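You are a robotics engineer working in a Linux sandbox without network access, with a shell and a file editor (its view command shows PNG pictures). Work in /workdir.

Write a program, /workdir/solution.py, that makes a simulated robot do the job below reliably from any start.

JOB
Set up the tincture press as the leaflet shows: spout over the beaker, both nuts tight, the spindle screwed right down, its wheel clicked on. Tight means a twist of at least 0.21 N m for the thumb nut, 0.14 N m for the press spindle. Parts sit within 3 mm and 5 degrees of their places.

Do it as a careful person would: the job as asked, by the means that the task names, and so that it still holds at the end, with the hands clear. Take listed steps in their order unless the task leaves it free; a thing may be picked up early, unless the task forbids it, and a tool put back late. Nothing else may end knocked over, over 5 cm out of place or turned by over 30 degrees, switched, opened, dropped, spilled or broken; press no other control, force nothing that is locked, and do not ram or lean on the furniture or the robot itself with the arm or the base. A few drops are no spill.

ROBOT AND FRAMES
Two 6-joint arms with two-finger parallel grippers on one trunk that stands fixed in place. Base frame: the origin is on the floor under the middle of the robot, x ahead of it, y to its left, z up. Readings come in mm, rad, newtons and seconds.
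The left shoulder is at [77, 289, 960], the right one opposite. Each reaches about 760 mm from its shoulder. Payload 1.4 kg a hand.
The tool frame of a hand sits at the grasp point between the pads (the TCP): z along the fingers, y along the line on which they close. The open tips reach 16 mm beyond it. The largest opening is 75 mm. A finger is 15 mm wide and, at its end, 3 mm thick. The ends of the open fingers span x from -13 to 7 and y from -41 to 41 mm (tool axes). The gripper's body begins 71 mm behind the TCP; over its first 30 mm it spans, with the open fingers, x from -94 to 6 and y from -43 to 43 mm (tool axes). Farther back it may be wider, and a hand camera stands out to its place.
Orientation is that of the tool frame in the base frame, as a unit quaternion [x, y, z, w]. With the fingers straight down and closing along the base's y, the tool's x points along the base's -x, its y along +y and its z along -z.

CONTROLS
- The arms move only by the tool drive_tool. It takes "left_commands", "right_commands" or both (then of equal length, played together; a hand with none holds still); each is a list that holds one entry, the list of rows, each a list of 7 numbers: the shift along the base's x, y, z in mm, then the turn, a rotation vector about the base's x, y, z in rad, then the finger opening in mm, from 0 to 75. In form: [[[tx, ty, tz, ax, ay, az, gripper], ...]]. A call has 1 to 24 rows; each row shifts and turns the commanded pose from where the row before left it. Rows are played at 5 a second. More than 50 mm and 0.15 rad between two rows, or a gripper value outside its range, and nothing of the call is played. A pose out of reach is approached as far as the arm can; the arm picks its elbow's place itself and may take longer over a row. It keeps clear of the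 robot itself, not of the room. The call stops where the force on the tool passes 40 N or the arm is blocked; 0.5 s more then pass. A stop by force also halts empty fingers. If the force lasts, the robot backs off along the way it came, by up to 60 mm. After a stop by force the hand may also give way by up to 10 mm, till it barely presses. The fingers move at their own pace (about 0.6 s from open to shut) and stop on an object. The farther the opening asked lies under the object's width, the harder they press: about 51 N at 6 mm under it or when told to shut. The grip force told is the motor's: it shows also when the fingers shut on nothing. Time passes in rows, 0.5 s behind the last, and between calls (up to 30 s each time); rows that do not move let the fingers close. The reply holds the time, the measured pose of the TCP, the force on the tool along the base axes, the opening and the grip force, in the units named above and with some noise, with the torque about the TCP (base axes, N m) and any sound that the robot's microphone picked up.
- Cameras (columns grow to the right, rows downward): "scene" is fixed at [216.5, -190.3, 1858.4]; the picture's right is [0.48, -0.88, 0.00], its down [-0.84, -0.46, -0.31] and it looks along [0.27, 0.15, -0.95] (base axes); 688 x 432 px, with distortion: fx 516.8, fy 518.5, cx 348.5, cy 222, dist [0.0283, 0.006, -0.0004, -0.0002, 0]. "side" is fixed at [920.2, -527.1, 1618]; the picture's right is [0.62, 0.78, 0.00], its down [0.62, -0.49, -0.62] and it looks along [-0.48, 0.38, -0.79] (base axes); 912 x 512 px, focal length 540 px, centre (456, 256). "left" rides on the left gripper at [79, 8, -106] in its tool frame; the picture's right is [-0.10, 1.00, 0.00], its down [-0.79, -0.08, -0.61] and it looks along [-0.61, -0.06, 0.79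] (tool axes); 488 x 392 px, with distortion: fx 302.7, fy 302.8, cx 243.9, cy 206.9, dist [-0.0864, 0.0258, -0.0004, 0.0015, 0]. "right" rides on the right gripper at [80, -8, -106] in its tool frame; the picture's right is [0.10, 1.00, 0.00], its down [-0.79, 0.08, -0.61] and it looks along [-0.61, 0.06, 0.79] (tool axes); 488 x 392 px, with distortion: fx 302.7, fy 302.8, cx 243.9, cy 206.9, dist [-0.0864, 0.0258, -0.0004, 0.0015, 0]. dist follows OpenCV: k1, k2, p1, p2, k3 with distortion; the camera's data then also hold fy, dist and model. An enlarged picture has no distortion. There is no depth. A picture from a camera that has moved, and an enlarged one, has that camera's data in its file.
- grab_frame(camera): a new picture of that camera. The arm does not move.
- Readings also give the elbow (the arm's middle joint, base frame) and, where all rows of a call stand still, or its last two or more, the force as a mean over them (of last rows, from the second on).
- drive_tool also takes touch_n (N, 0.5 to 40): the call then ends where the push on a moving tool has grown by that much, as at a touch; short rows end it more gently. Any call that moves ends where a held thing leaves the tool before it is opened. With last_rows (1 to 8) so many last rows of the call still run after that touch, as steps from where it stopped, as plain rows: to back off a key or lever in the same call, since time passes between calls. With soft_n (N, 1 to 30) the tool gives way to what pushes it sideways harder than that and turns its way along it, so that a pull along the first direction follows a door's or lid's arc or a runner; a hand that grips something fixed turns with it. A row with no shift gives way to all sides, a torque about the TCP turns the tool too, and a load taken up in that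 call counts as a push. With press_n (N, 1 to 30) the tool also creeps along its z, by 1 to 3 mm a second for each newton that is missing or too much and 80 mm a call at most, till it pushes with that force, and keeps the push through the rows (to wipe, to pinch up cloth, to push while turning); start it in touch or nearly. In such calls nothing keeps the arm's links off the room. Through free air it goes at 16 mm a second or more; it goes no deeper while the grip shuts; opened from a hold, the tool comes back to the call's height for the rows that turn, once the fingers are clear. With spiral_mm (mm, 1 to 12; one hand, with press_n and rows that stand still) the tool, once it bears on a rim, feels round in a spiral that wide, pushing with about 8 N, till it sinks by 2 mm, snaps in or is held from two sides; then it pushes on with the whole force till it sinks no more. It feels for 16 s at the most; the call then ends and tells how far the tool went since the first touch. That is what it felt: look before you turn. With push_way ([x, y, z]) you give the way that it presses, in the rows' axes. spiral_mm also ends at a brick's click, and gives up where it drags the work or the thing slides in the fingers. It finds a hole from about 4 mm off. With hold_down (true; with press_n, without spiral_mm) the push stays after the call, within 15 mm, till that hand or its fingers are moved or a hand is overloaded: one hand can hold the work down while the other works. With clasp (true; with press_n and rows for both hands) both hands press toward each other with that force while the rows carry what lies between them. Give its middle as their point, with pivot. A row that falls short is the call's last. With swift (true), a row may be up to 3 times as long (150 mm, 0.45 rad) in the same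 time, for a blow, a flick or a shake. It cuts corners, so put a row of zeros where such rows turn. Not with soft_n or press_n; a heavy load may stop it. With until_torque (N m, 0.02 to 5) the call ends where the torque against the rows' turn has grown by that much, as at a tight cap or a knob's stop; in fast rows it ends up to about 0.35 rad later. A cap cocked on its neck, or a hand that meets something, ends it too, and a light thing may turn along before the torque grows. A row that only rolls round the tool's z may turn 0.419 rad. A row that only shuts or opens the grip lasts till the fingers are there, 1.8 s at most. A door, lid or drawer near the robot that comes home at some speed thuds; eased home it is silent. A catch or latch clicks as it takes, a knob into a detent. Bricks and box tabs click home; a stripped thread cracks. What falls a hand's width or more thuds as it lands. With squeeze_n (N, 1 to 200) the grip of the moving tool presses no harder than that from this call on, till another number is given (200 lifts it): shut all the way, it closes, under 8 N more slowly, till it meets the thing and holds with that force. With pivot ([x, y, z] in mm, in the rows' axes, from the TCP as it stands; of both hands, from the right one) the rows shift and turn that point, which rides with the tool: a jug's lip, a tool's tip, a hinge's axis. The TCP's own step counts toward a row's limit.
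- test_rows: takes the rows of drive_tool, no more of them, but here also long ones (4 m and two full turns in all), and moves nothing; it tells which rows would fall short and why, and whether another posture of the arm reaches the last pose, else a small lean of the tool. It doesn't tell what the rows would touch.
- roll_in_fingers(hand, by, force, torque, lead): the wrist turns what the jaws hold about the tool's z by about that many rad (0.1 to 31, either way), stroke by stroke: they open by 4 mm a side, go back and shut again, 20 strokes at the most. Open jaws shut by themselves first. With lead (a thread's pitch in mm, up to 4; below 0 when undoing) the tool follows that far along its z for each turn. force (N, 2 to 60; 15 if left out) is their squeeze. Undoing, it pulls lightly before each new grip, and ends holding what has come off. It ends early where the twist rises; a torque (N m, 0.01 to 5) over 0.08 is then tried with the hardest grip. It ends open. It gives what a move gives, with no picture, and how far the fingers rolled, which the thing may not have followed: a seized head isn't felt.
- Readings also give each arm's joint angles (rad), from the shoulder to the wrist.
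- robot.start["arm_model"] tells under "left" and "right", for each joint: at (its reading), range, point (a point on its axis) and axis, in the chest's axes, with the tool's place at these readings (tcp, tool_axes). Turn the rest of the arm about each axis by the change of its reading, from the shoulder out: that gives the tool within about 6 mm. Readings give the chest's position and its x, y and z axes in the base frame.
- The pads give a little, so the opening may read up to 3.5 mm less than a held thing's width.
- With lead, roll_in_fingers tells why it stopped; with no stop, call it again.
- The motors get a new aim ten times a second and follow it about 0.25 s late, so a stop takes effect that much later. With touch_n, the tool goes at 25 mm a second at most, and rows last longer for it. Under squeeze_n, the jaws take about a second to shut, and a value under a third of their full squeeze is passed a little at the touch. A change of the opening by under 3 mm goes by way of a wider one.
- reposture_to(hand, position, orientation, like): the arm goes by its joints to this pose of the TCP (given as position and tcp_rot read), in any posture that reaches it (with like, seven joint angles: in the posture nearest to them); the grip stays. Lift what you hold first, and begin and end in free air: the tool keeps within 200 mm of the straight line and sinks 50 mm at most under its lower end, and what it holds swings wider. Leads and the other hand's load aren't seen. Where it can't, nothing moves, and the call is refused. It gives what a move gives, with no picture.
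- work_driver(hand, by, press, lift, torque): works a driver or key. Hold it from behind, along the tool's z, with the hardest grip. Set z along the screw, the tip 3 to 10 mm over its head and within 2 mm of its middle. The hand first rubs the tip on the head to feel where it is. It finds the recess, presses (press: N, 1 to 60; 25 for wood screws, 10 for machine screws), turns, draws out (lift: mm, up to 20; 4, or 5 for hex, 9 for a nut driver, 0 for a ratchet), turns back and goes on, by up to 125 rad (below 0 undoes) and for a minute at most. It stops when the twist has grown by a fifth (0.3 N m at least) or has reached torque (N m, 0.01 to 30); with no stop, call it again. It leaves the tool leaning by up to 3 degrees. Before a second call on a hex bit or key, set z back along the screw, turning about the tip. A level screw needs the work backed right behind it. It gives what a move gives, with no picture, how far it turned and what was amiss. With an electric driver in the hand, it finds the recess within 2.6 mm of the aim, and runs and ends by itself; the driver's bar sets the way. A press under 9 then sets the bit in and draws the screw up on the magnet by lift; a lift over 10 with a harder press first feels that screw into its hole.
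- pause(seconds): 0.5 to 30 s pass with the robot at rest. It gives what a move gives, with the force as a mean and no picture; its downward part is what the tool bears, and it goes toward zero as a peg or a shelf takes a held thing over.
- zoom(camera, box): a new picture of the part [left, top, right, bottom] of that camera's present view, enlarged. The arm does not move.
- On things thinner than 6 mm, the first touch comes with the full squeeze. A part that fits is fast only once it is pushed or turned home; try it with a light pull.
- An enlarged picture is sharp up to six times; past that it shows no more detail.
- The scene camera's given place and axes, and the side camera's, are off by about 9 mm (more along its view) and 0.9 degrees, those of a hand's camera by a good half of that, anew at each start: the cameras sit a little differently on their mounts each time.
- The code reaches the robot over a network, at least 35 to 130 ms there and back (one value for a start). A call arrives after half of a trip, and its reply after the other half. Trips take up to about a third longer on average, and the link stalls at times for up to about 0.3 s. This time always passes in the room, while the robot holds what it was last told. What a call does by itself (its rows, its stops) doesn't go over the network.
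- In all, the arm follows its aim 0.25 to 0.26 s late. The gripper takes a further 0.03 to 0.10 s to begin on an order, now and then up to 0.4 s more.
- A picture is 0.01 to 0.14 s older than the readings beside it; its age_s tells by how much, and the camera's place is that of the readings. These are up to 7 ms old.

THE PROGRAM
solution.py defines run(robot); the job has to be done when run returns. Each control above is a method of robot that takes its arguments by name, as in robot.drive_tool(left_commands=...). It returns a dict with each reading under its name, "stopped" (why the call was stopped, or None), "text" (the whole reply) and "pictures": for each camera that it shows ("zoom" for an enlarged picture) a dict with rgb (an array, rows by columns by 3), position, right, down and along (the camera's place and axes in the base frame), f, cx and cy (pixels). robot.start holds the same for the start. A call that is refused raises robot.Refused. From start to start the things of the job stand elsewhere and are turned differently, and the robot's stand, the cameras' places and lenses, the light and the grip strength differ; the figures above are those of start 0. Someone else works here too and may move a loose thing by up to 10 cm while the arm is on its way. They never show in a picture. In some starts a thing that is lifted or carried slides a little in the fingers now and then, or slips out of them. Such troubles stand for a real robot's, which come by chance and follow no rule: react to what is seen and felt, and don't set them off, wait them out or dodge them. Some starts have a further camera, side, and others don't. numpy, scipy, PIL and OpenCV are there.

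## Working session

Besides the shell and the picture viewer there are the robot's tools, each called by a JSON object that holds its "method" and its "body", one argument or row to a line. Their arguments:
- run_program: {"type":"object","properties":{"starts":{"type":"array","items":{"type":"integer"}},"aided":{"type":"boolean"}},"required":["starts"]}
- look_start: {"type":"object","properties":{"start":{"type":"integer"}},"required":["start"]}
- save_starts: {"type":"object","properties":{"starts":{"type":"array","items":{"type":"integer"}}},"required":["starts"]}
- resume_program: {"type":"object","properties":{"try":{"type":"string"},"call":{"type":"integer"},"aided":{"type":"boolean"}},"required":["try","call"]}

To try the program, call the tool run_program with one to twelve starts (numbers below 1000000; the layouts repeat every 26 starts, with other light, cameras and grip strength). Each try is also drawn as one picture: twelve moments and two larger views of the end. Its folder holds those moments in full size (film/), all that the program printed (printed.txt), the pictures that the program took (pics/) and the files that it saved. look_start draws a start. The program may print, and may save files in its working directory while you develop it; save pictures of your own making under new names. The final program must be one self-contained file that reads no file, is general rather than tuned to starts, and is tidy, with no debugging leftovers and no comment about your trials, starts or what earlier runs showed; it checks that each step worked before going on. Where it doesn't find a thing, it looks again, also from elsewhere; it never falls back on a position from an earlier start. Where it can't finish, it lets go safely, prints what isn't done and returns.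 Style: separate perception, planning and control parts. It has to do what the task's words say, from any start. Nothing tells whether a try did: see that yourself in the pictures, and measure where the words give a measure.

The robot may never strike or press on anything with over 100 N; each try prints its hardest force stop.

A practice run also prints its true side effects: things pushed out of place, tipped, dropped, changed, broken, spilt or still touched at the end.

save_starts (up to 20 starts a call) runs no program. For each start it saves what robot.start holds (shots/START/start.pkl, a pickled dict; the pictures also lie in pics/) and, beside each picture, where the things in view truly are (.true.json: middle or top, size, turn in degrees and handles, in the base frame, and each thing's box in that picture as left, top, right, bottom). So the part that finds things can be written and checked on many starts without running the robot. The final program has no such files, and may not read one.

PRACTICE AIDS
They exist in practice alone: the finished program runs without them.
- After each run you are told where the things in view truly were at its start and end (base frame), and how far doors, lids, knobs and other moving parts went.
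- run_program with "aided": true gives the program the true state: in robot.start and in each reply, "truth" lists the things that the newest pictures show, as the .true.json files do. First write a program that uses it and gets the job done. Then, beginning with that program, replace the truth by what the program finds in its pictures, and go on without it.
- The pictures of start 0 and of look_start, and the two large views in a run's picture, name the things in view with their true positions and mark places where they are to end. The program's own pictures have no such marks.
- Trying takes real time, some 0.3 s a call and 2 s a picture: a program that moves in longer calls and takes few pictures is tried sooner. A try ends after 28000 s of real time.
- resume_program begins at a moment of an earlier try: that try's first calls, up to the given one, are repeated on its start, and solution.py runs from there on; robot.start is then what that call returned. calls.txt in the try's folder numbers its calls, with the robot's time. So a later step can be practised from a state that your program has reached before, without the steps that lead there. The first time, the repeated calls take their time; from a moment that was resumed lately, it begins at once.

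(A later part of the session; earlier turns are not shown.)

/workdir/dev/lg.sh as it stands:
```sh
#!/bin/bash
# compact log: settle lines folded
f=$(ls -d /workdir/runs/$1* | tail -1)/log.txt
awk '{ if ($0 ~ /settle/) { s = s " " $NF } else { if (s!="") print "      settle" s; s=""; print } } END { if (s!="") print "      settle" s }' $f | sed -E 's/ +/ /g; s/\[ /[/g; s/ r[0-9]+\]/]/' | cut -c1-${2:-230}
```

```bash
cd /workdir && for s in 27 53; do dev/lg.sh 022_start$s 200 | grep -v "bring\| load \| sight \|CHECKP\| press 0\|settle\|width\|inspect\| cal \|hover" | head -90; echo; done
```

```text
[5 t7] mount right 0.93 [4. -5.5 -2.5 -4.1 -4.8 -1.8]
[26 t56] mount left 0.88 [7.5 8.1 -6.5 -1.7 -2.5 -7.7]
[43 t104] take beaker left cost 1.02 tilt 12.00 open 62 back [0. 0. 45.]
[60 t138] entered [4.6 -4.9 0.2 2.3 0.6 1.2]
[61 t139] lowered [2.5 -3.7 -0.7 2. 0.3 1.2] [-3.1 1.5 5.2]
[63 t139] inserted [6.9 -13.4 -0.4 -0.2 0.8 0.4]
[67 t143] TRUE ([276.0, 38.0, 775.0], [754.0, 796.0], 'yaw', -128.0, 'tilt', 0) want [268.4 33.8 775. ]
[67 t143] take strainer left cost 1.65 tilt 0.00 open 65 back [0. 0. 45.]
[80 t159] entered [-0.3 -0. 0.2 0.2 -0.9 7. ]
[81 t160] lowered [-1.2 -0.3 2.4 0.1 -0.6 0.9] [0.2 -1.5 5.1]
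[83 t160] inserted [-8.6 0.4 1.3 -0.2 0.1 1. ]
[87 t163] TRUE ([275.0, 37.0, 793.0], [782.0, 805.0], 'yaw', -158.0, 'tilt', 0) want [268.4 33.8 792.9]
[87 t163] take pan left cost 2.33 tilt 0.00 open 36.60 back [0. 0. 45.]
[102 t186] entered [-4.3 2.6 0.7 -0. -0.9 0.2]
[103 t187] lowered [-4.8 3.2 0.7 -0.1 -0.9 -0. ] [0. -0.7 5. ]
[105 t187] inserted [-3. -0.6 -4.1 -0.1 -0.6 1. ]
[109 t191] TRUE ([332.0, 44.0, 822.0], [810.0, 833.0], 'yaw', -83.0, 'tilt', 0) want [326.3 40. 821.5]
[109 t191] take basket left cost 0.68 tilt 0.00 open 75.00 back [0. 0. 45.]
[111 t197] Traceback (most recent call last):
 File "solution.py", line 1601, in run
 job.do(step); part=job.press[-1]; side_look(job,part.middle,'set '+step.kind); D.p('TRUE',true_of(job,step.kind,part.middle),'want',part.middle); D.save(job,step.kind)
 ~~~~~~^^^^^^
 File "solution.py", line 1493, in do
 arm = self.fetch(part, step)
 File "solution.py", line 1483, in fetch
 return self.take(direct[1], part, direct[2])
 ~~~~~~~~~^^^^^^^^^^^^^^^^^^^^^^^^^^^^
 File "solution.py", line 1322, in take
 raise Setback(f'the {part.kind} is not where it was')
<run_path>.Setback: the basket is not where it was


[5 t7] mount right 0.90 [3.8 1.7 -2.1 -1.8 -7.9 9.4]
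[28 t62] mount left 0.87 [5.3 3.1 -3.6 -2.9 -1. 2.2]
[44 t102] take beaker left cost 1.02 tilt 12.00 open 62 back [0. 0. 45.]
[62 t134] entered [2.1 -6.4 -4.7 0.9 0.4 0.4]
[63 t135] lowered [0.9 -4.5 -0.7 0.9 0.5 0.3] [-0.6 0.8 2.9]
[65 t135] inserted [2.3 -10.4 4. -0.5 0.4 0.4]
[69 t140] TRUE ([276.0, 38.0, 775.0], [754.0, 796.0], 'yaw', -127.0, 'tilt', 0) want [268.8 33.7 775. ]
[69 t140] take strainer left cost 1.65 tilt 0.00 open 65 back [0. 0. 45.]
[83 t156] entered [-4.8 -1.4 -1.4 0.9 -1. 7.8]
[84 t157] lowered [-4.9 -1.7 -1.4 0.9 -1.4 1.6] [1.2 -0.8 3.8]
[86 t157] inserted [-12.3 2.5 -8.5 0.4 -1.5 1.8]
[90 t161] TRUE ([274.0, 38.0, 793.0], [782.0, 805.0], 'yaw', -159.0, 'tilt', 0) want [268.7 33.7 792.9]
[90 t161] take pan left cost 2.33 tilt 0.00 open 36.60 back [0. 0. 45.]
[111 t189] entered [2.2 -4.6 0.3 0.4 -0.6 -0.5]
[112 t190] lowered [1.5 -3.5 0.3 0.4 -0.5 -0.7] [-2.8 1.7 1.4]
[114 t190] inserted [-19.5 -4.3 22.1 -0.6 0.7 -0.2]
[118 t194] TRUE ([332.0, 45.0, 822.0], [810.0, 833.0], 'yaw', -82.0, 'tilt', 0) want [326.7 40. 821.5]
[118 t194] take basket left cost 0.68 tilt 0.00 open 75.00 back [0. 0. 45.]
[139 t225] entered [-7.8 -4.3 -5.7 0.5 -1.7 0.3]
[140 t226] lowered [-0.7 -3.2 -2.8 0.5 -0.9 0.2] [5.3 -7.5 3.5]
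[142 t226] inserted [1.4 -5.2 -5.4 0.9 -1.5 1. ]
[146 t230] TRUE ([343.0, 47.0, 848.0], [820.0, 876.0], 'yaw', -143.0, 'tilt', 0) want [338.9 41.3 848. ]
[146 t230] take pouch left cost 4.25 tilt 30.00 open 64 back [0. 0. 45.]
[165 t257] entered [12.6 -7.3 14.1 2.4 0.3 49.9]
[166 t259] lowered [-7.4 14.2 2.8 -3.4 -2.1 30.2] [-0.3 0.4 3.1]
[168 t259] inserted [-250.9 421.4 0.4 -14.4 -8.6 28.6]
[175 t268] entered [14.2 -16.9 13.8 3.6 1.6 48. ]
[176 t270] lowered [10.3 -23.6 -1.4 6.5 2.3 23.8] [-0.1 0.3 2.6]
[178 t270] inserted [-72.3 181.8 -22. -3.2 -1.4 24.8]
[185 t279] entered [7.4 -13.1 -5.4 2.6 1.1 49.5]
[186 t280] lowered [11.8 -26.6 0.1 7.1 2.5 24.8] [-0.1 1.1 3.5]
[188 t280] inserted [-77.6 164.9 -32.3 -6.2 -5. 26.9]
[194 t291] entered [8.3 -9.3 -2.3 2.1 1. 49.6]
[195 t292] lowered [-1.2 -1.5 -0.2 1. 0.5 35.2] [2.8 -2.8 6.9]
[196 t297] wiggled [-0.8 9. -8.5 0.7 0.9 35.3]
[197 t298] lowered [0.1 8.6 -3.3 0.8 1.2 34.6] [-1.8 1.4 5.9]
[198 t304] wiggled [-2.1 5.9 -3.6 0.5 0.7 35.4]
[199 t305] lowered [-2. 6. -2.7 0.6 0.8 34.6] [3.4 -3.1 9.6]
[200 t310] wiggled [-2.2 4. -4.4 0.5 1.3 34.5]
[201 t311] lowered [-3.8 2.6 -4. 1. 1.1 34. ] [0.9 -2.5 8.2]
[203 t311] inserted [-91.2 218.7 -44.3 -7. -2.7 33.2]
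[212 t324] entered [10.4 -11.5 15.5 1.5 0.4 49.4]
[213 t325] lowered [6. -12. 0.7 3.1 2. 25.4] [1.1 0.9 3.7]
[215 t325] inserted [-62.5 182.5 -31.2 -5.1 -1.5 26.1]
[226 t338] entered [10.1 -11.5 12.1 6.8 3.2 47.6]
[227 t340] lowered [10.9 -25.1 -0.4 8.4 3.8 23.6] [-0.9 0.3 2.6]
[229 t340] inserted [-214.1 348.3 -61.6 -11.5 -9. 27. ]
[232 t343] Traceback (most recent call last):
 File "solution.py", line 1601, in run
 job.do(step); part=job.press[-1]; side_look(job,part.middle,'set '+step.kind); D.p('TRUE',true_of(job,step.kind,part.middle),'want',part.middle); D.save(job,step.kind)
 ~~~~~~^^^^^^
 File "solution.py", line 1501, in do
 seat = self.insert(arm, step, pose)
 File "solution.py", line 1448, in insert
 raise Setback(f'the {step.kind} does not go in')
<run_path>.Setback: the pouch does not go in
```

```bash
cd /workdir; wc -l src/*.py dev/*.py; ls runs | tail -20
```

```text
    23 src/00_head.py
   281 src/10_geom.py
   211 src/20_vision.py
   136 src/40_kin.py
   333 src/50_plan.py
   216 src/60_arm.py
   316 src/70_job.py
     9 dev/build.py
    22 dev/cal0.py
    21 dev/dbg.py
    24 dev/geo0.py
    39 dev/h1.py
    13 dev/h2.py
    23 dev/h3.py
    17 dev/h4.py
    27 dev/h5.py
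    36 dev/hcommon.py
    18 dev/kin0.py
    34 dev/ld.py
    72 dev/lib0.py
    13 dev/mont.py
    12 dev/plot.py
    17 dev/stitch0.py
   133 dev/vis0.py
  2046 total
012_start2
012_start3
012_start4
012_start6
012_start8
012_start9
013_start1
014_start1
014_start4
015_start1
015_start11
015_start8
016_start1
017_start1
018_start1
019_start1
020_start1
021_start1
022_start27
022_start53
```

```bash
cd /workdir; cat src/00_head.py src/10_geom.py src/20_vision.py
```

```text
"""Sets up the tincture press with two arms.

Geometry    rigid motions and the shapes of the parts and of the hand
Perception  finds the parts and measures their poses by fitting their outlines to pictures
Planning    arm model, clearance, choice of grasps, paths and the place for the base
Control     arm motions, the single skills and the job

Lengths are in mm, angles in rad; a pose is a 4 x 4 matrix in the base frame.
"""
import heapq
import itertools
from functools import cache, cached_property

import cv2
import numpy as np
from scipy.optimize import least_squares
from scipy.spatial.transform import Rotation


class Setback(Exception):
    """A step did not work out; it may be tried again."""


# ======================================================================================
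# Geometry
# ======================================================================================

TABLE = 740.0
BOARD_TOP = TABLE + 8.0
UP = np.array([0.0, 0.0, 1.0])
norm, inverse = np.linalg.norm, np.linalg.inv


def shift(x=0.0, y=0.0, z=0.0):
    """Translation; the arguments may be arrays."""
    x, y, z = np.broadcast_arrays(x, y, z)
    pose = np.zeros(x.shape + (4, 4)) + np.eye(4)
    pose[..., 0, 3], pose[..., 1, 3], pose[..., 2, 3] = x, y, z
    return pose


def spin(axis, angle):
    """Rotation about 'x', 'y' or 'z'; the angle may be an array."""
    i, j = {'x': (1, 2), 'y': (2, 0), 'z': (0, 1)}[axis]
    pose = np.zeros(np.shape(angle) + (4, 4)) + np.eye(4)
    pose[..., i, i] = pose[..., j, j] = np.cos(angle)
    pose[..., j, i] = np.sin(angle)
    pose[..., i, j] = -np.sin(angle)
    return pose


def motion(vector):
    """Pose from a rotation vector and a shift."""
    pose = shift(*vector[3:])
    pose[:3, :3] = Rotation.from_rotvec(vector[:3]).as_matrix()
    return pose


def as_vector(pose):
    return np.concatenate([Rotation.from_matrix(pose[..., :3, :3]).as_rotvec(), pose[..., :3, 3]], -1)


def apply(pose, points):
    """Points (n, 3) under one pose or under an array of poses."""
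    return np.asarray(points, float) @ np.swapaxes(pose[..., :3, :3], -1, -2) + pose[..., None, :3, 3]


def place(pose, point=(0.0, 0.0, 0.0)):
    return pose[..., :3, :3] @ np.asarray(point, float) + pose[..., :3, 3]


def heading(pose):
    return np.arctan2(pose[..., 1, 0], pose[..., 0, 0])


def lean(pose):
    """Angle between the z axis of a pose and the vertical."""
    return np.arccos(np.clip(pose[..., 2, 2], -1, 1))


def wrap(angle):
    return (angle + np.pi) % (2 * np.pi) - np.pi


def turned_about(point, rotation_vector):
    return shift(*point) @ motion(np.r_[rotation_vector, 0, 0, 0]) @ shift(*-np.asarray(point))


def between(first, last, count):
    """Poses on the straight way from first (left out) to last."""
    step = as_vector(inverse(first) @ last)
    return np.array([first @ motion(step * k / count) for k in range(1, count + 1)])


def lathe(*profile, at=(0.0, 0.0)):
    """A turned body, given by the corners (radius, height) of its section, anticlockwise."""
    return np.array(profile, float), np.array(at, float)


class Shape:
    """A rigid body of turned pieces, boxes and further edges (wires), with its origin in the middle of its foot."""

    def __init__(self, lathes=(), boxes=(), wires=()):
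        self.boxes = np.array(boxes, float).reshape(-1, 2, 3)
        self.lines = [pair for wire in wires for pair in zip(np.array(wire, float), np.array(wire[1:], float))]
        for box, k, i, j in itertools.product(self.boxes, range(3), range(2), range(2)):
            line = box.copy()
            line[:, k - 1], line[:, k - 2] = box[i, k - 1], box[j, k - 2]
            self.lines.append(line)
        circles, flanks, tubes = [], [], []
        for profile, at in lathes:
            pairs = list(zip(profile, np.roll(profile, -1, 0)))
            circles += [(*at, r, z) for r, z in profile if r > 0]
            flanks += [(*at, *a, *b) for a, b in pairs if b[1] > a[1] and min(a[0], b[0]) > 0]
            levels = np.unique(profile[:, 1])
            for low, high in zip(levels, levels[1:]):
                walls = [(a, b) for a, b in pairs if min(a[1], b[1]) <= low and max(a[1], b[1]) >= high]
                slices = 1 + int(max(abs(a[0] - b[0]) for a, b in walls) / 3)
                cuts = np.linspace(low, high, slices + 1)
                for z0, z1 in zip(cuts, cuts[1:]):
                    radii = np.sort([[a[0] + (b[0] - a[0]) * (z - a[1]) / (b[1] - a[1]) for a, b in walls]
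                                     for z in (z0, z1)])
                    inner, outer = radii[:, 0].max(), radii[:, -1].min()
                    tubes.append((*at, min(inner, outer - 0.7), outer, z0, z1))
        self.circles, self.flanks = np.reshape(circles, (-1, 4)), np.reshape(flanks, (-1, 6))
        self.tubes = np.reshape(tubes, (-1, 6))
        self.samples = {}
        points = self.creases(3.0)[0]
        self.middle = (points.min(0) + points.max(0)) / 2
        self.radius = norm(points - self.middle, axis=1).max()
        self.height = points[:, 2].max()
        self.spread = norm(points[:, :2], axis=1).max()
        self.symmetric = not self.lines and not self.circles[:, :2].any()

    def creases(self, step):
        """Points on the sharp edges, and the directions of the edges there."""
        if step not in self.samples:
            points, tangents = [], []
            for x, y, r, z in self.circles:
                a = np.linspace(0, 2 * np.pi, max(10, int(2 * np.pi * r / step)), endpoint=False)
                points.append(np.c_[x + r * np.cos(a), y + r * np.sin(a), z + 0 * a])
                tangents.append(np.c_[-np.sin(a), np.cos(a), 0 * a])
            for first, last in self.lines:
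                count = max(1, int(norm(last - first) / step))
                points.append(first + (np.arange(count)[:, None] + 0.5) / count * (last - first))
                tangents.append(np.tile((last - first) / norm(last - first), (count, 1)))
            self.samples[step] = np.vstack(points), np.vstack(tangents)
        return self.samples[step]

    def outline(self, eye, step):
        """The creases together with the silhouettes of the turned pieces as seen from eye."""
        points, tangents = ([part] for part in self.creases(step))
        for x, y, r0, z0, r1, z1 in self.flanks:
            cosine = (r0 + (r1 - r0) * (eye[2] - z0) / (z1 - z0)) / (np.hypot(eye[0] - x, eye[1] - y) + 1e-9)
            count = int(np.hypot(r1 - r0, z1 - z0) / step)
            if abs(cosine) < 1 and count:
                for a in np.arctan2(eye[1] - y, eye[0] - x) + np.arccos(cosine) * np.array([1, -1]):
                    out = np.array([np.cos(a), np.sin(a), 0])
                    way = (r1 - r0) * out + (z1 - z0) * UP
                    points.append([x, y, z0] + r0 * out + (np.arange(count)[:, None] + 0.5) / count * way)
                    tangents.append(np.tile(way / norm(way), (count, 1)))
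        return np.vstack(points), np.vstack(tangents)

    def hides(self, points, eye, skin=0.15):
        """Which of the points have a piece of the body between them and the eye."""
        ray = (eye - points)[:, None] + 1e-9
        start = points[:, None]
        hidden = np.zeros(len(points), bool)
        if len(self.tubes):
            inner, outer, low, high = self.tubes[:, 2:].T
            ends = np.stack([(low + skin - start[..., 2]), (high - skin - start[..., 2])]) / ray[..., 2]
            near, far = np.maximum(ends.min(0), 0), np.minimum(ends.max(0), 1)
            off = start[..., :2] - self.tubes[:, :2]
            a, b, c = (ray[..., :2] ** 2).sum(-1), (off * ray[..., :2]).sum(-1), (off ** 2).sum(-1)
            least, first, last = (c + t * (2 * b + t * a) for t in (np.clip(-b / a, near, far), near, far))
            beyond_bore = (inner == 0) | (np.maximum(first, last) > (inner + skin) ** 2)
            hidden |= ((near < far) & (least < (outer - skin) ** 2) & beyond_bore).any(1)
        if len(self.boxes):
            ends = np.stack([self.boxes[:, 0] + skin - start, self.boxes[:, 1] - skin - start]) / ray
            hidden |= (np.maximum(ends.min(0).max(-1), 0) < np.minimum(ends.max(0).min(-1), 1)).any(1)
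        return hidden

    def distance(self, points):
        """Signed distance of the points from the body."""
        least = np.full(len(points), np.inf)
        for x, y, inner, outer, low, high in self.tubes:
            r = np.hypot(points[:, 0] - x, points[:, 1] - y)
            across = np.maximum(r - outer, inner - r) if inner else r - outer
            along = np.maximum(points[:, 2] - high, low - points[:, 2])
            outside = np.hypot(np.maximum(across, 0), np.maximum(along, 0))
            least = np.minimum(least, outside + np.minimum(np.maximum(across, along), 0))
        for low, high in self.boxes:
            gap = np.maximum(points - high, low - points)
            least = np.minimum(least, norm(np.maximum(gap, 0), axis=1) + np.minimum(gap.max(1), 0))
        return least


class Easel(Shape):
    """A sheet that leans back over a foot plate; the room under it counts as filled."""

    def __init__(self, width, depth, height, top):
        x, y = width / 2, depth / 2
        super().__init__(wires=[[(-x, -y, 3), (x, -y, 3), (x, top, height), (-x, top, height), (-x, -y, 3)]])
        self.hull = Shape(boxes=[((-x, -y, 0), (x, y, height))])
        self.foot, self.normal = np.array([0, -y, 5]), np.array([0, -height, top + y]) / np.hypot(height, top + y)
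        self.middle, self.radius = self.hull.middle, self.hull.radius

    def distance(self, points):
        return np.maximum(self.hull.distance(points), (points - self.foot) @ self.normal)


POST_X, POST_Y, POST_TOP, SHOULDER = 66.3, 31.3, 189.0, 103.8
RING_Y, PLATE, BEAKER_SEAT, PAN_SEAT = -39.3, 11.8, 14.0, 70.0
POST = (0, PLATE), (9, PLATE), (9, SHOULDER), (4.9, SHOULDER), (4.9, POST_TOP), (0, POST_TOP)
BAR_SEAT, BAR_TOP, BUSH_TOP = 161.8, 15.8, 21.0

SHAPES = {
    'base': Shape([lathe(*POST, at=(POST_X, POST_Y)), lathe(*POST, at=(-POST_X, POST_Y)),
                   lathe((0, PLATE), (30, PLATE), (21.9, 23), (21.9, 60.5), (30, 69.3), (30, 74.9), (24.9, 74.9),
                         (24.9, PAN_SEAT), (0, PAN_SEAT), at=(0, POST_Y)),
                   lathe((23.3, PLATE), (26.9, PLATE), (26.9, 17.5), (23.3, 17.5), at=(0, RING_Y))],
                  [((-88, -69, 0), (88, 69, PLATE))]),
    'beaker': Shape([lathe((0, 0), (22, 0), (22, 42), (19.4, 42), (19.4, 3.6), (0, 3.6))]),
    'strainer': Shape([lathe((0, 0), (10, 0), (16, 8), (16, 14.6), (23.5, 14.6), (23.5, 23), (22.15, 23),
                             (22.15, 16), (14.7, 16), (14.7, 8), (9.5, 1.5), (0, 1.5))]),
    'pan': Shape([lathe((0, 0), (24, 0), (24, 5.5), (42, 5.5), (42, 23), (40.5, 23), (40.5, 10), (0, 10))],
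                 [((7, -66.6, 7), (9.3, -41, 22.2)), ((-9.3, -66.6, 7), (-7, -41, 22.2))]),
    'basket': Shape([lathe((26.7, 0), (29, 0), (29, 56), (26.7, 56))]),
    'pouch': Shape([lathe((0, 0), (20, 0), (23.7, 6), (23.7, 38), (22.3, 44), (0, 44))]),
    'ram': Shape([lathe((0, 0), (25.5, 0), (25.5, 12.6), (10.8, 12.6), (10.8, 34), (0, 34))]),
    'sleeve': Shape([lathe((6.2, 0), (9.9, 0), (9.9, 58), (6.2, 58))]),
    'bar': Shape([lathe((8.6, BAR_TOP), (13, BAR_TOP), (13, BUSH_TOP), (8.6, BUSH_TOP))]
                 + [lathe((5.7, 0), (5.71, 0), (5.7, BAR_TOP), at=(x, 0)) for x in (-POST_X, POST_X)],
                 [((-82, -15, 0), (82, 15, BAR_TOP))]),
    'nut': Shape([lathe((5.2, 0), (9, 0), (9, 4), (14.8, 4), (14.8, 16), (5.2, 16))]),
    'spindle': Shape([lathe((0, 0), (6.5, 0), (6.5, 44.7), (13.7, 44.7), (13.7, 56.8), (5.9, 56.8), (5.9, 67),
                            (0, 67))]),
    'wheel': Shape([lathe((0, 0), (12, 0), (12, 12.4), (27.5, 12.4), (27.5, 19.4), (26, 24), (0, 24))]),
    'board': Shape(boxes=[((-125, -160, 0), (125, 160, 8))]),
    'leaflet': Easel(420, 193, 265, 56),
    'ring': Shape([lathe((15, 0), (23, 0), (23, 17), (15, 17))]),
    'block': Shape([lathe((7, 23.9), (7.01, 23.9), (7, 24))], [((-20, -20, 0), (20, 20, 24))]),
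    'pin': Shape([lathe((0, 0), (4.5, 0), (4.5, 14), (0, 14))]),
    'trunk': Shape([lathe((0, 860), (35, 860), (35, 1800), (0, 1800), at=(-60, 0))],
                   [((-100, -415, 790), (162, 415, 858))]),
    'finger': Shape(wires=[[(5.8, 0, 15.1), (5.8, 2.7, 15.1), (5.8, 5.2, 1.1), (6, 7.4, -12), (6.2, 12.6, -24.9),
                            (6, 18.6, -38.9)],
                           [(-5.1, 0, 15.1), (-12.8, 0, 7.1), (-23.2, 0.3, -4.9), (-38, 1.4, -20.9), (-49, 2, -35)]]),
}


class Thing:
    """A body in the room, as far as it is known."""

    def __init__(self, kind, pose):
        self.kind, self.pose = kind, pose

    @property
    def shape(self):
        return SHAPES[self.kind]

    @property
    def middle(self):
        return place(self.pose, self.shape.middle)


FINGERTIP = 16.0
FINGER_BACK = (-72, -57, -52, -39, -17, 8, 16), (-96, -96, -75, -50, -30, -10, -3)
FINGER_THICKNESS = (-44, -26, -11, 1, 16), (25, 14, 8, 5, 3)


def finger_balls():
    """Balls (x, y, z, radius) that fill the finger on the +y side of the shut hand."""
    balls, z = [], FINGERTIP - 2
    while z > -72:
        r = max(2.0, np.interp(z, *FINGER_THICKNESS) / 2)
        back = np.interp(z, *FINGER_BACK)
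        balls += [(x, r, z, r) for x in np.linspace(back + r, 7 - r, 1 + int((7 - back) / (1.7 * r)))]
        z -= 1.7 * r
    return np.array(balls)


FINGER = finger_balls()
PALM = np.array([(x, y, -81, 11) for x in np.linspace(-85, -3, 6) for y in np.linspace(-34, 34, 5)]
                + [(-44, 0, z, 31) for z in (-105, -130)] + [(x, 0, -122, 12) for x in range(-10, 70, 15)]
                + [(85, 0, -120, 26), (-44, 0, -185, 56)], float)


def hand_balls(opening):
    finger = FINGER + [0, opening / 2, 0, 0]
    return np.vstack([finger, finger * [1, -1, 1, 1], PALM])


def behind_fingers(points, eye, opening):
    """Which of the points a finger hides from the eye, all in tool axes."""
    hidden = np.zeros(len(points), bool)
    for side, depth in itertools.product((-1, 1), (0.3, 3.5, 8, 14)):
        t = (side * (opening / 2 + depth) - points[:, 1]) / (eye[1] - points[:, 1] + 1e-9)
        x, _, z = (points + t[:, None] * (eye - points)).T
        hidden |= ((t > 0) & (t < 1) & (z < FINGERTIP + 2) & (x < 9) & (x > np.interp(z, *FINGER_BACK) - 2)
                   & (depth < np.interp(z, *FINGER_THICKNESS) + 2))
    return hidden


# ======================================================================================
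# Perception: pictures and outline fitting
# ======================================================================================

DIRECTIONS = 8


def given_camera_pose(data):
    u, _, vt = np.linalg.svd(np.c_[data['right'], data['down'], data['along']])
    pose = shift(*data['position'])
    pose[:3, :3] = u @ vt
    return pose


class Picture:
    """An undistorted picture with the pose of its camera; a hand's picture also knows the fingers."""

    def __init__(self, rgb, focal, centre, pose, mount=None, opening=0.0):
        self.rgb, self.focal, self.centre, self.pose = rgb, focal, np.array(centre) - 0.5, pose
        self.mount, self.opening = mount, opening
        self.size = np.array(rgb.shape[1::-1])

    @property
    def eye(self):
        return self.pose[:3, 3]

    def pixels(self, points):
        local = (points - self.eye) @ self.pose[:3, :3]
        return local[..., :2] / np.maximum(local[..., 2:], 1.0) * self.focal + self.centre

    def shows(self, pixels, border=4):
        return ((pixels > border) & (pixels < self.size - 1 - border)).all(-1)

    def on_level(self, pixels, height):
        """Where the rays through the pixels meet a level plane."""
        flat = (np.asarray(pixels, float) - self.centre) / self.focal
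        rays = np.concatenate([flat, np.ones_like(flat[..., :1])], -1) @ self.pose[:3, :3].T
        return self.eye + rays * (height - self.eye[2]) / rays[..., 2:]

    def scale(self, point):
        """Pixels for each mm at a point."""
        return self.focal / max((point - self.eye) @ self.pose[:3, 2], 30.0)

    @cached_property
    def gradients(self):
        """Products (xx, xy, yy) of the colour gradients, in units of a just noticeable edge."""
        image = cv2.GaussianBlur(self.rgb.astype(np.float32), (0, 0), 0.8)
        gx, gy = cv2.Sobel(image, -1, 1, 0, scale=1 / 8), cv2.Sobel(image, -1, 0, 1, scale=1 / 8)
        level = cv2.GaussianBlur(image.mean(2), (0, 0), 6) + 8
        products = np.dstack([(gx * gx).sum(2), (gx * gy).sum(2), (gy * gy).sum(2)]) / level[..., None]
        grain = np.median(products[::4, ::4, 0] + products[::4, ::4, 2])
        return products / np.float32(0.12 + 4 * grain)

    @cached_property
    def edge_maps(self):
        """For each direction of the normal, how well each pixel lies on such an edge (0 to 1)."""
        xx, xy, yy = cv2.split(self.gradients)
        maps = []
        for angle in np.arange(DIRECTIONS) * np.pi / DIRECTIONS:
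            c, s = np.float32(np.cos(angle)), np.float32(np.sin(angle))
            across = c * c * xx + 2 * c * s * xy + s * s * yy
            maps.append(cv2.GaussianBlur(across / (across + 1.5) * (across / (xx + yy + 1e-4)) ** 3, (0, 0), 1.2))
        return maps

    def nearest_edges(self, pixels, normals, width):
        """For each point, the distance along its normal to the best edge nearby, and that edge's weight."""
        steps = np.arange(-int(2.5 * width) - 2, int(2.5 * width) + 3, dtype=np.float32)
        where = (pixels[:, None] + steps[:, None] * normals[:, None]).astype(np.float32)
        xx, xy, yy = cv2.split(cv2.remap(self.gradients, where[..., 0], where[..., 1], cv2.INTER_LINEAR))
        c, s = normals[:, :1], normals[:, 1:]
        across = np.maximum(c * c * xx + 2 * c * s * xy + s * s * yy, 0)
        strength = np.sqrt(across)
        before, here, after = strength[:, :-2], strength[:, 1:-1], strength[:, 2:]
        peak = (here >= before) & (here > after)
        offset = steps[1:-1] + peak * 0.5 * (before - after) / np.minimum(before - 2 * here + after, -1e-6)
        quality = (across / (across + 1) * (across / (xx + yy + 1e-4)) ** 3)[:, 1:-1]
        weight = peak * quality * np.exp(-0.5 * (offset / width) ** 2)
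        best = np.arange(len(pixels)), weight.argmax(1)
        return offset[best], weight[best]


def visible_edges(picture, things, hiders=(), spacing=5.0):
    """Points and directions of those edges of the things that the picture can show."""
    points, tangents = [], []
    for thing in things:
        step = 1.5 ** round(np.log(spacing / picture.scale(thing.middle)) / np.log(1.5))
        p, t = thing.shape.outline(place(inverse(thing.pose), picture.eye), step)
        points.append(apply(thing.pose, p))
        tangents.append(t @ thing.pose[:3, :3].T)
    points, tangents = np.vstack(points), np.vstack(tangents)
    seen = picture.shows(picture.pixels(points))
    for thing in (*things, *hiders):
        back = inverse(thing.pose)
        seen[seen] = ~thing.shape.hides(apply(back, points[seen]), place(back, picture.eye))
    if picture.mount is not None:
        to_tool = picture.mount @ inverse(picture.pose)
        seen &= ~behind_fingers(apply(to_tool, points), picture.mount[:3, 3], picture.opening)
    return points[seen], tangents[seen]


def edge_normals(picture, points, tangents):
    pixels = picture.pixels(points)
    along = picture.pixels(points + 0.1 * tangents) - pixels
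    return pixels, along[:, ::-1] * [1, -1] / (norm(along, axis=1, keepdims=True) + 1e-12)


def moved(things, move):
    return [Thing(thing.kind, move @ thing.pose) for thing in things]


def fit(pictures, things, frame, doubt, hiders=(), widths=(6, 4, 2.5, 1.5, 1.2)):
    """The rigid motion that lays the things' edges on those of the pictures, and how well they lie (0 to 1).

    things may also hold a list for each picture. doubt holds the expected size of the three turns
    and three shifts, in the axes of frame.
    """
    prior = np.diag(1 / np.array(doubt, float) ** 2)
    groups = things if isinstance(things[0], list) else [things] * len(pictures)
    change, to_frame, score = np.eye(4), inverse(frame), 0.0
    for width in widths:
        start = frame @ change @ to_frame
        edges = [(picture, *visible_edges(picture, moved(group, start), hiders))
                 for picture, group in zip(pictures, groups)]
        edges = [entry for entry in edges if len(entry[1]) >= 8]
        if not edges:
            return np.eye(4), 0.0
        for _ in range(3):
            since = frame @ change @ to_frame @ inverse(start)
            matrix, vector, weights = prior.copy(), -prior @ as_vector(change), []
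            for picture, points, tangents in edges:
                points = apply(since, points)
                pixels, normals = edge_normals(picture, points, tangents @ since[:3, :3].T)
                offset, weight = picture.nearest_edges(pixels, normals, width)
                slope = np.c_[normals * picture.focal, -((pixels - picture.centre) * normals).sum(1)]
                slope /= ((points - picture.eye) @ picture.pose[:3, 2])[:, None]
                slope = slope @ (to_frame @ picture.pose)[:3, :3].T
                jacobian = np.c_[np.cross(apply(to_frame, points), slope), slope]
                trust = weight / (2 * width) ** 2
                matrix += jacobian.T @ (jacobian * trust[:, None])
                vector += jacobian.T @ (trust * offset)
                weights.append(weight)
            change = motion(np.linalg.solve(matrix, vector)) @ change
            score = float(np.concatenate(weights).mean())
    return frame @ change @ to_frame, score


def slide_search(picture, things, reach, hiders=(), level=True):
    """The shift (level, or across the view), up to reach mm, under which the edges match best, and that match."""
    points, tangents = visible_edges(picture, things, hiders)
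    if len(points) < 8:
        return np.eye(4), 0.0
    middle = points.mean(0)
    span = int(reach * picture.scale(middle)) + 1
    pixels, normals = edge_normals(picture, points, tangents)
    pixels = np.round(pixels).astype(int)
    turns = np.round(np.arctan2(normals[:, 1], normals[:, 0]) / np.pi * DIRECTIONS).astype(int) % DIRECTIONS
    low, high = pixels.min(0) - span, pixels.max(0) + span + 1
    start, stop = np.maximum(low, 0), np.minimum(high, picture.size)
    window = np.zeros((DIRECTIONS, *(high - low)[::-1]), np.float32)
    for k, edge_map in enumerate(picture.edge_maps):
        window[k, start[1] - low[1]:stop[1] - low[1], start[0] - low[0]:stop[0] - low[0]] = \
            edge_map[start[1]:stop[1], start[0]:stop[0]]
    total = np.zeros((2 * span + 1, 2 * span + 1), np.float32)
    for (x, y), k in zip(pixels - low - span, turns):
        total += window[k, y:y + 2 * span + 1, x:x + 2 * span + 1]
    y, x = np.unravel_index(total.argmax(), total.shape)
    if level:
        offset = picture.on_level(picture.pixels(middle) + [x - span, y - span], middle[2]) - middle
    else:
        offset = picture.pose[:3, :2] @ [x - span, y - span] / picture.scale(middle)
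    return shift(*offset), float(total.max()) / len(points)


def locate(picture, part, hiders):
    """Pose of a loose part near its supposed place, and how well it fits."""
    foot = place(part.pose)
    upright = shift(*foot) @ spin('z', heading(part.pose))
    guesses = [part.pose] + [turned_about(foot, 0.33 * np.array([np.cos(a), np.sin(a), 0])) @ upright
                             for a in np.arange(6) * np.pi / 3]
    best = part.pose, 0.0
    for guess in guesses:
        guess = slide_search(picture, [Thing(part.kind, guess)], 20, hiders)[0] @ guess
        move, score = fit([picture], [Thing(part.kind, guess)], guess @ shift(*part.shape.middle),
                          (0.1, 0.1, 0.1, 6, 6, 4), hiders, (8, 6, 4, 4, 2.5, 1.5, 1.2))
        if score > best[1] + 0.02:
            best = move @ guess, score
    return best


def locate_held(picture, part, tool, loose=False):
    """Pose of a part between the fingers, and how well it fits; a loose one may have swung far round the pads."""
    pads = tool @ shift(z=8)
    best = part.pose, 0.0
    for swing in (None, 0.0) + ((-0.2, 0.2, -0.45, 0.45) if loose else ()):
        guess = pads @ spin('y', swing or 0.0) @ inverse(pads) @ part.pose
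        if swing is not None:
            guess = slide_search(picture, [Thing(part.kind, guess)], 7, level=False)[0] @ guess
        move, score = fit([picture], [Thing(part.kind, guess)], pads, (0.03, 0.06, 0.03, 2, 1.5, 2))
        if score > best[1] + 0.01:
            best = move @ guess, score
    return best


def measure_mount(pictures, openings):
    """The camera's true pose in the tool frame from pictures of its fingers (posed in tool axes), and the match."""
    mount, mirror = pictures[0].pose, np.diag([1.0, -1.0, 1.0, 1.0])
    fingers = [[Thing('finger', side @ shift(y=opening / 2)) for side in (np.eye(4), mirror)] for opening in openings]
    move, score = fit(pictures, fingers, mount, [0.007] * 3 + [3, 3, 8], widths=(25, 18, 12, 8, 5, 3, 2, 1.5))
    return inverse(move) @ mount, score
```

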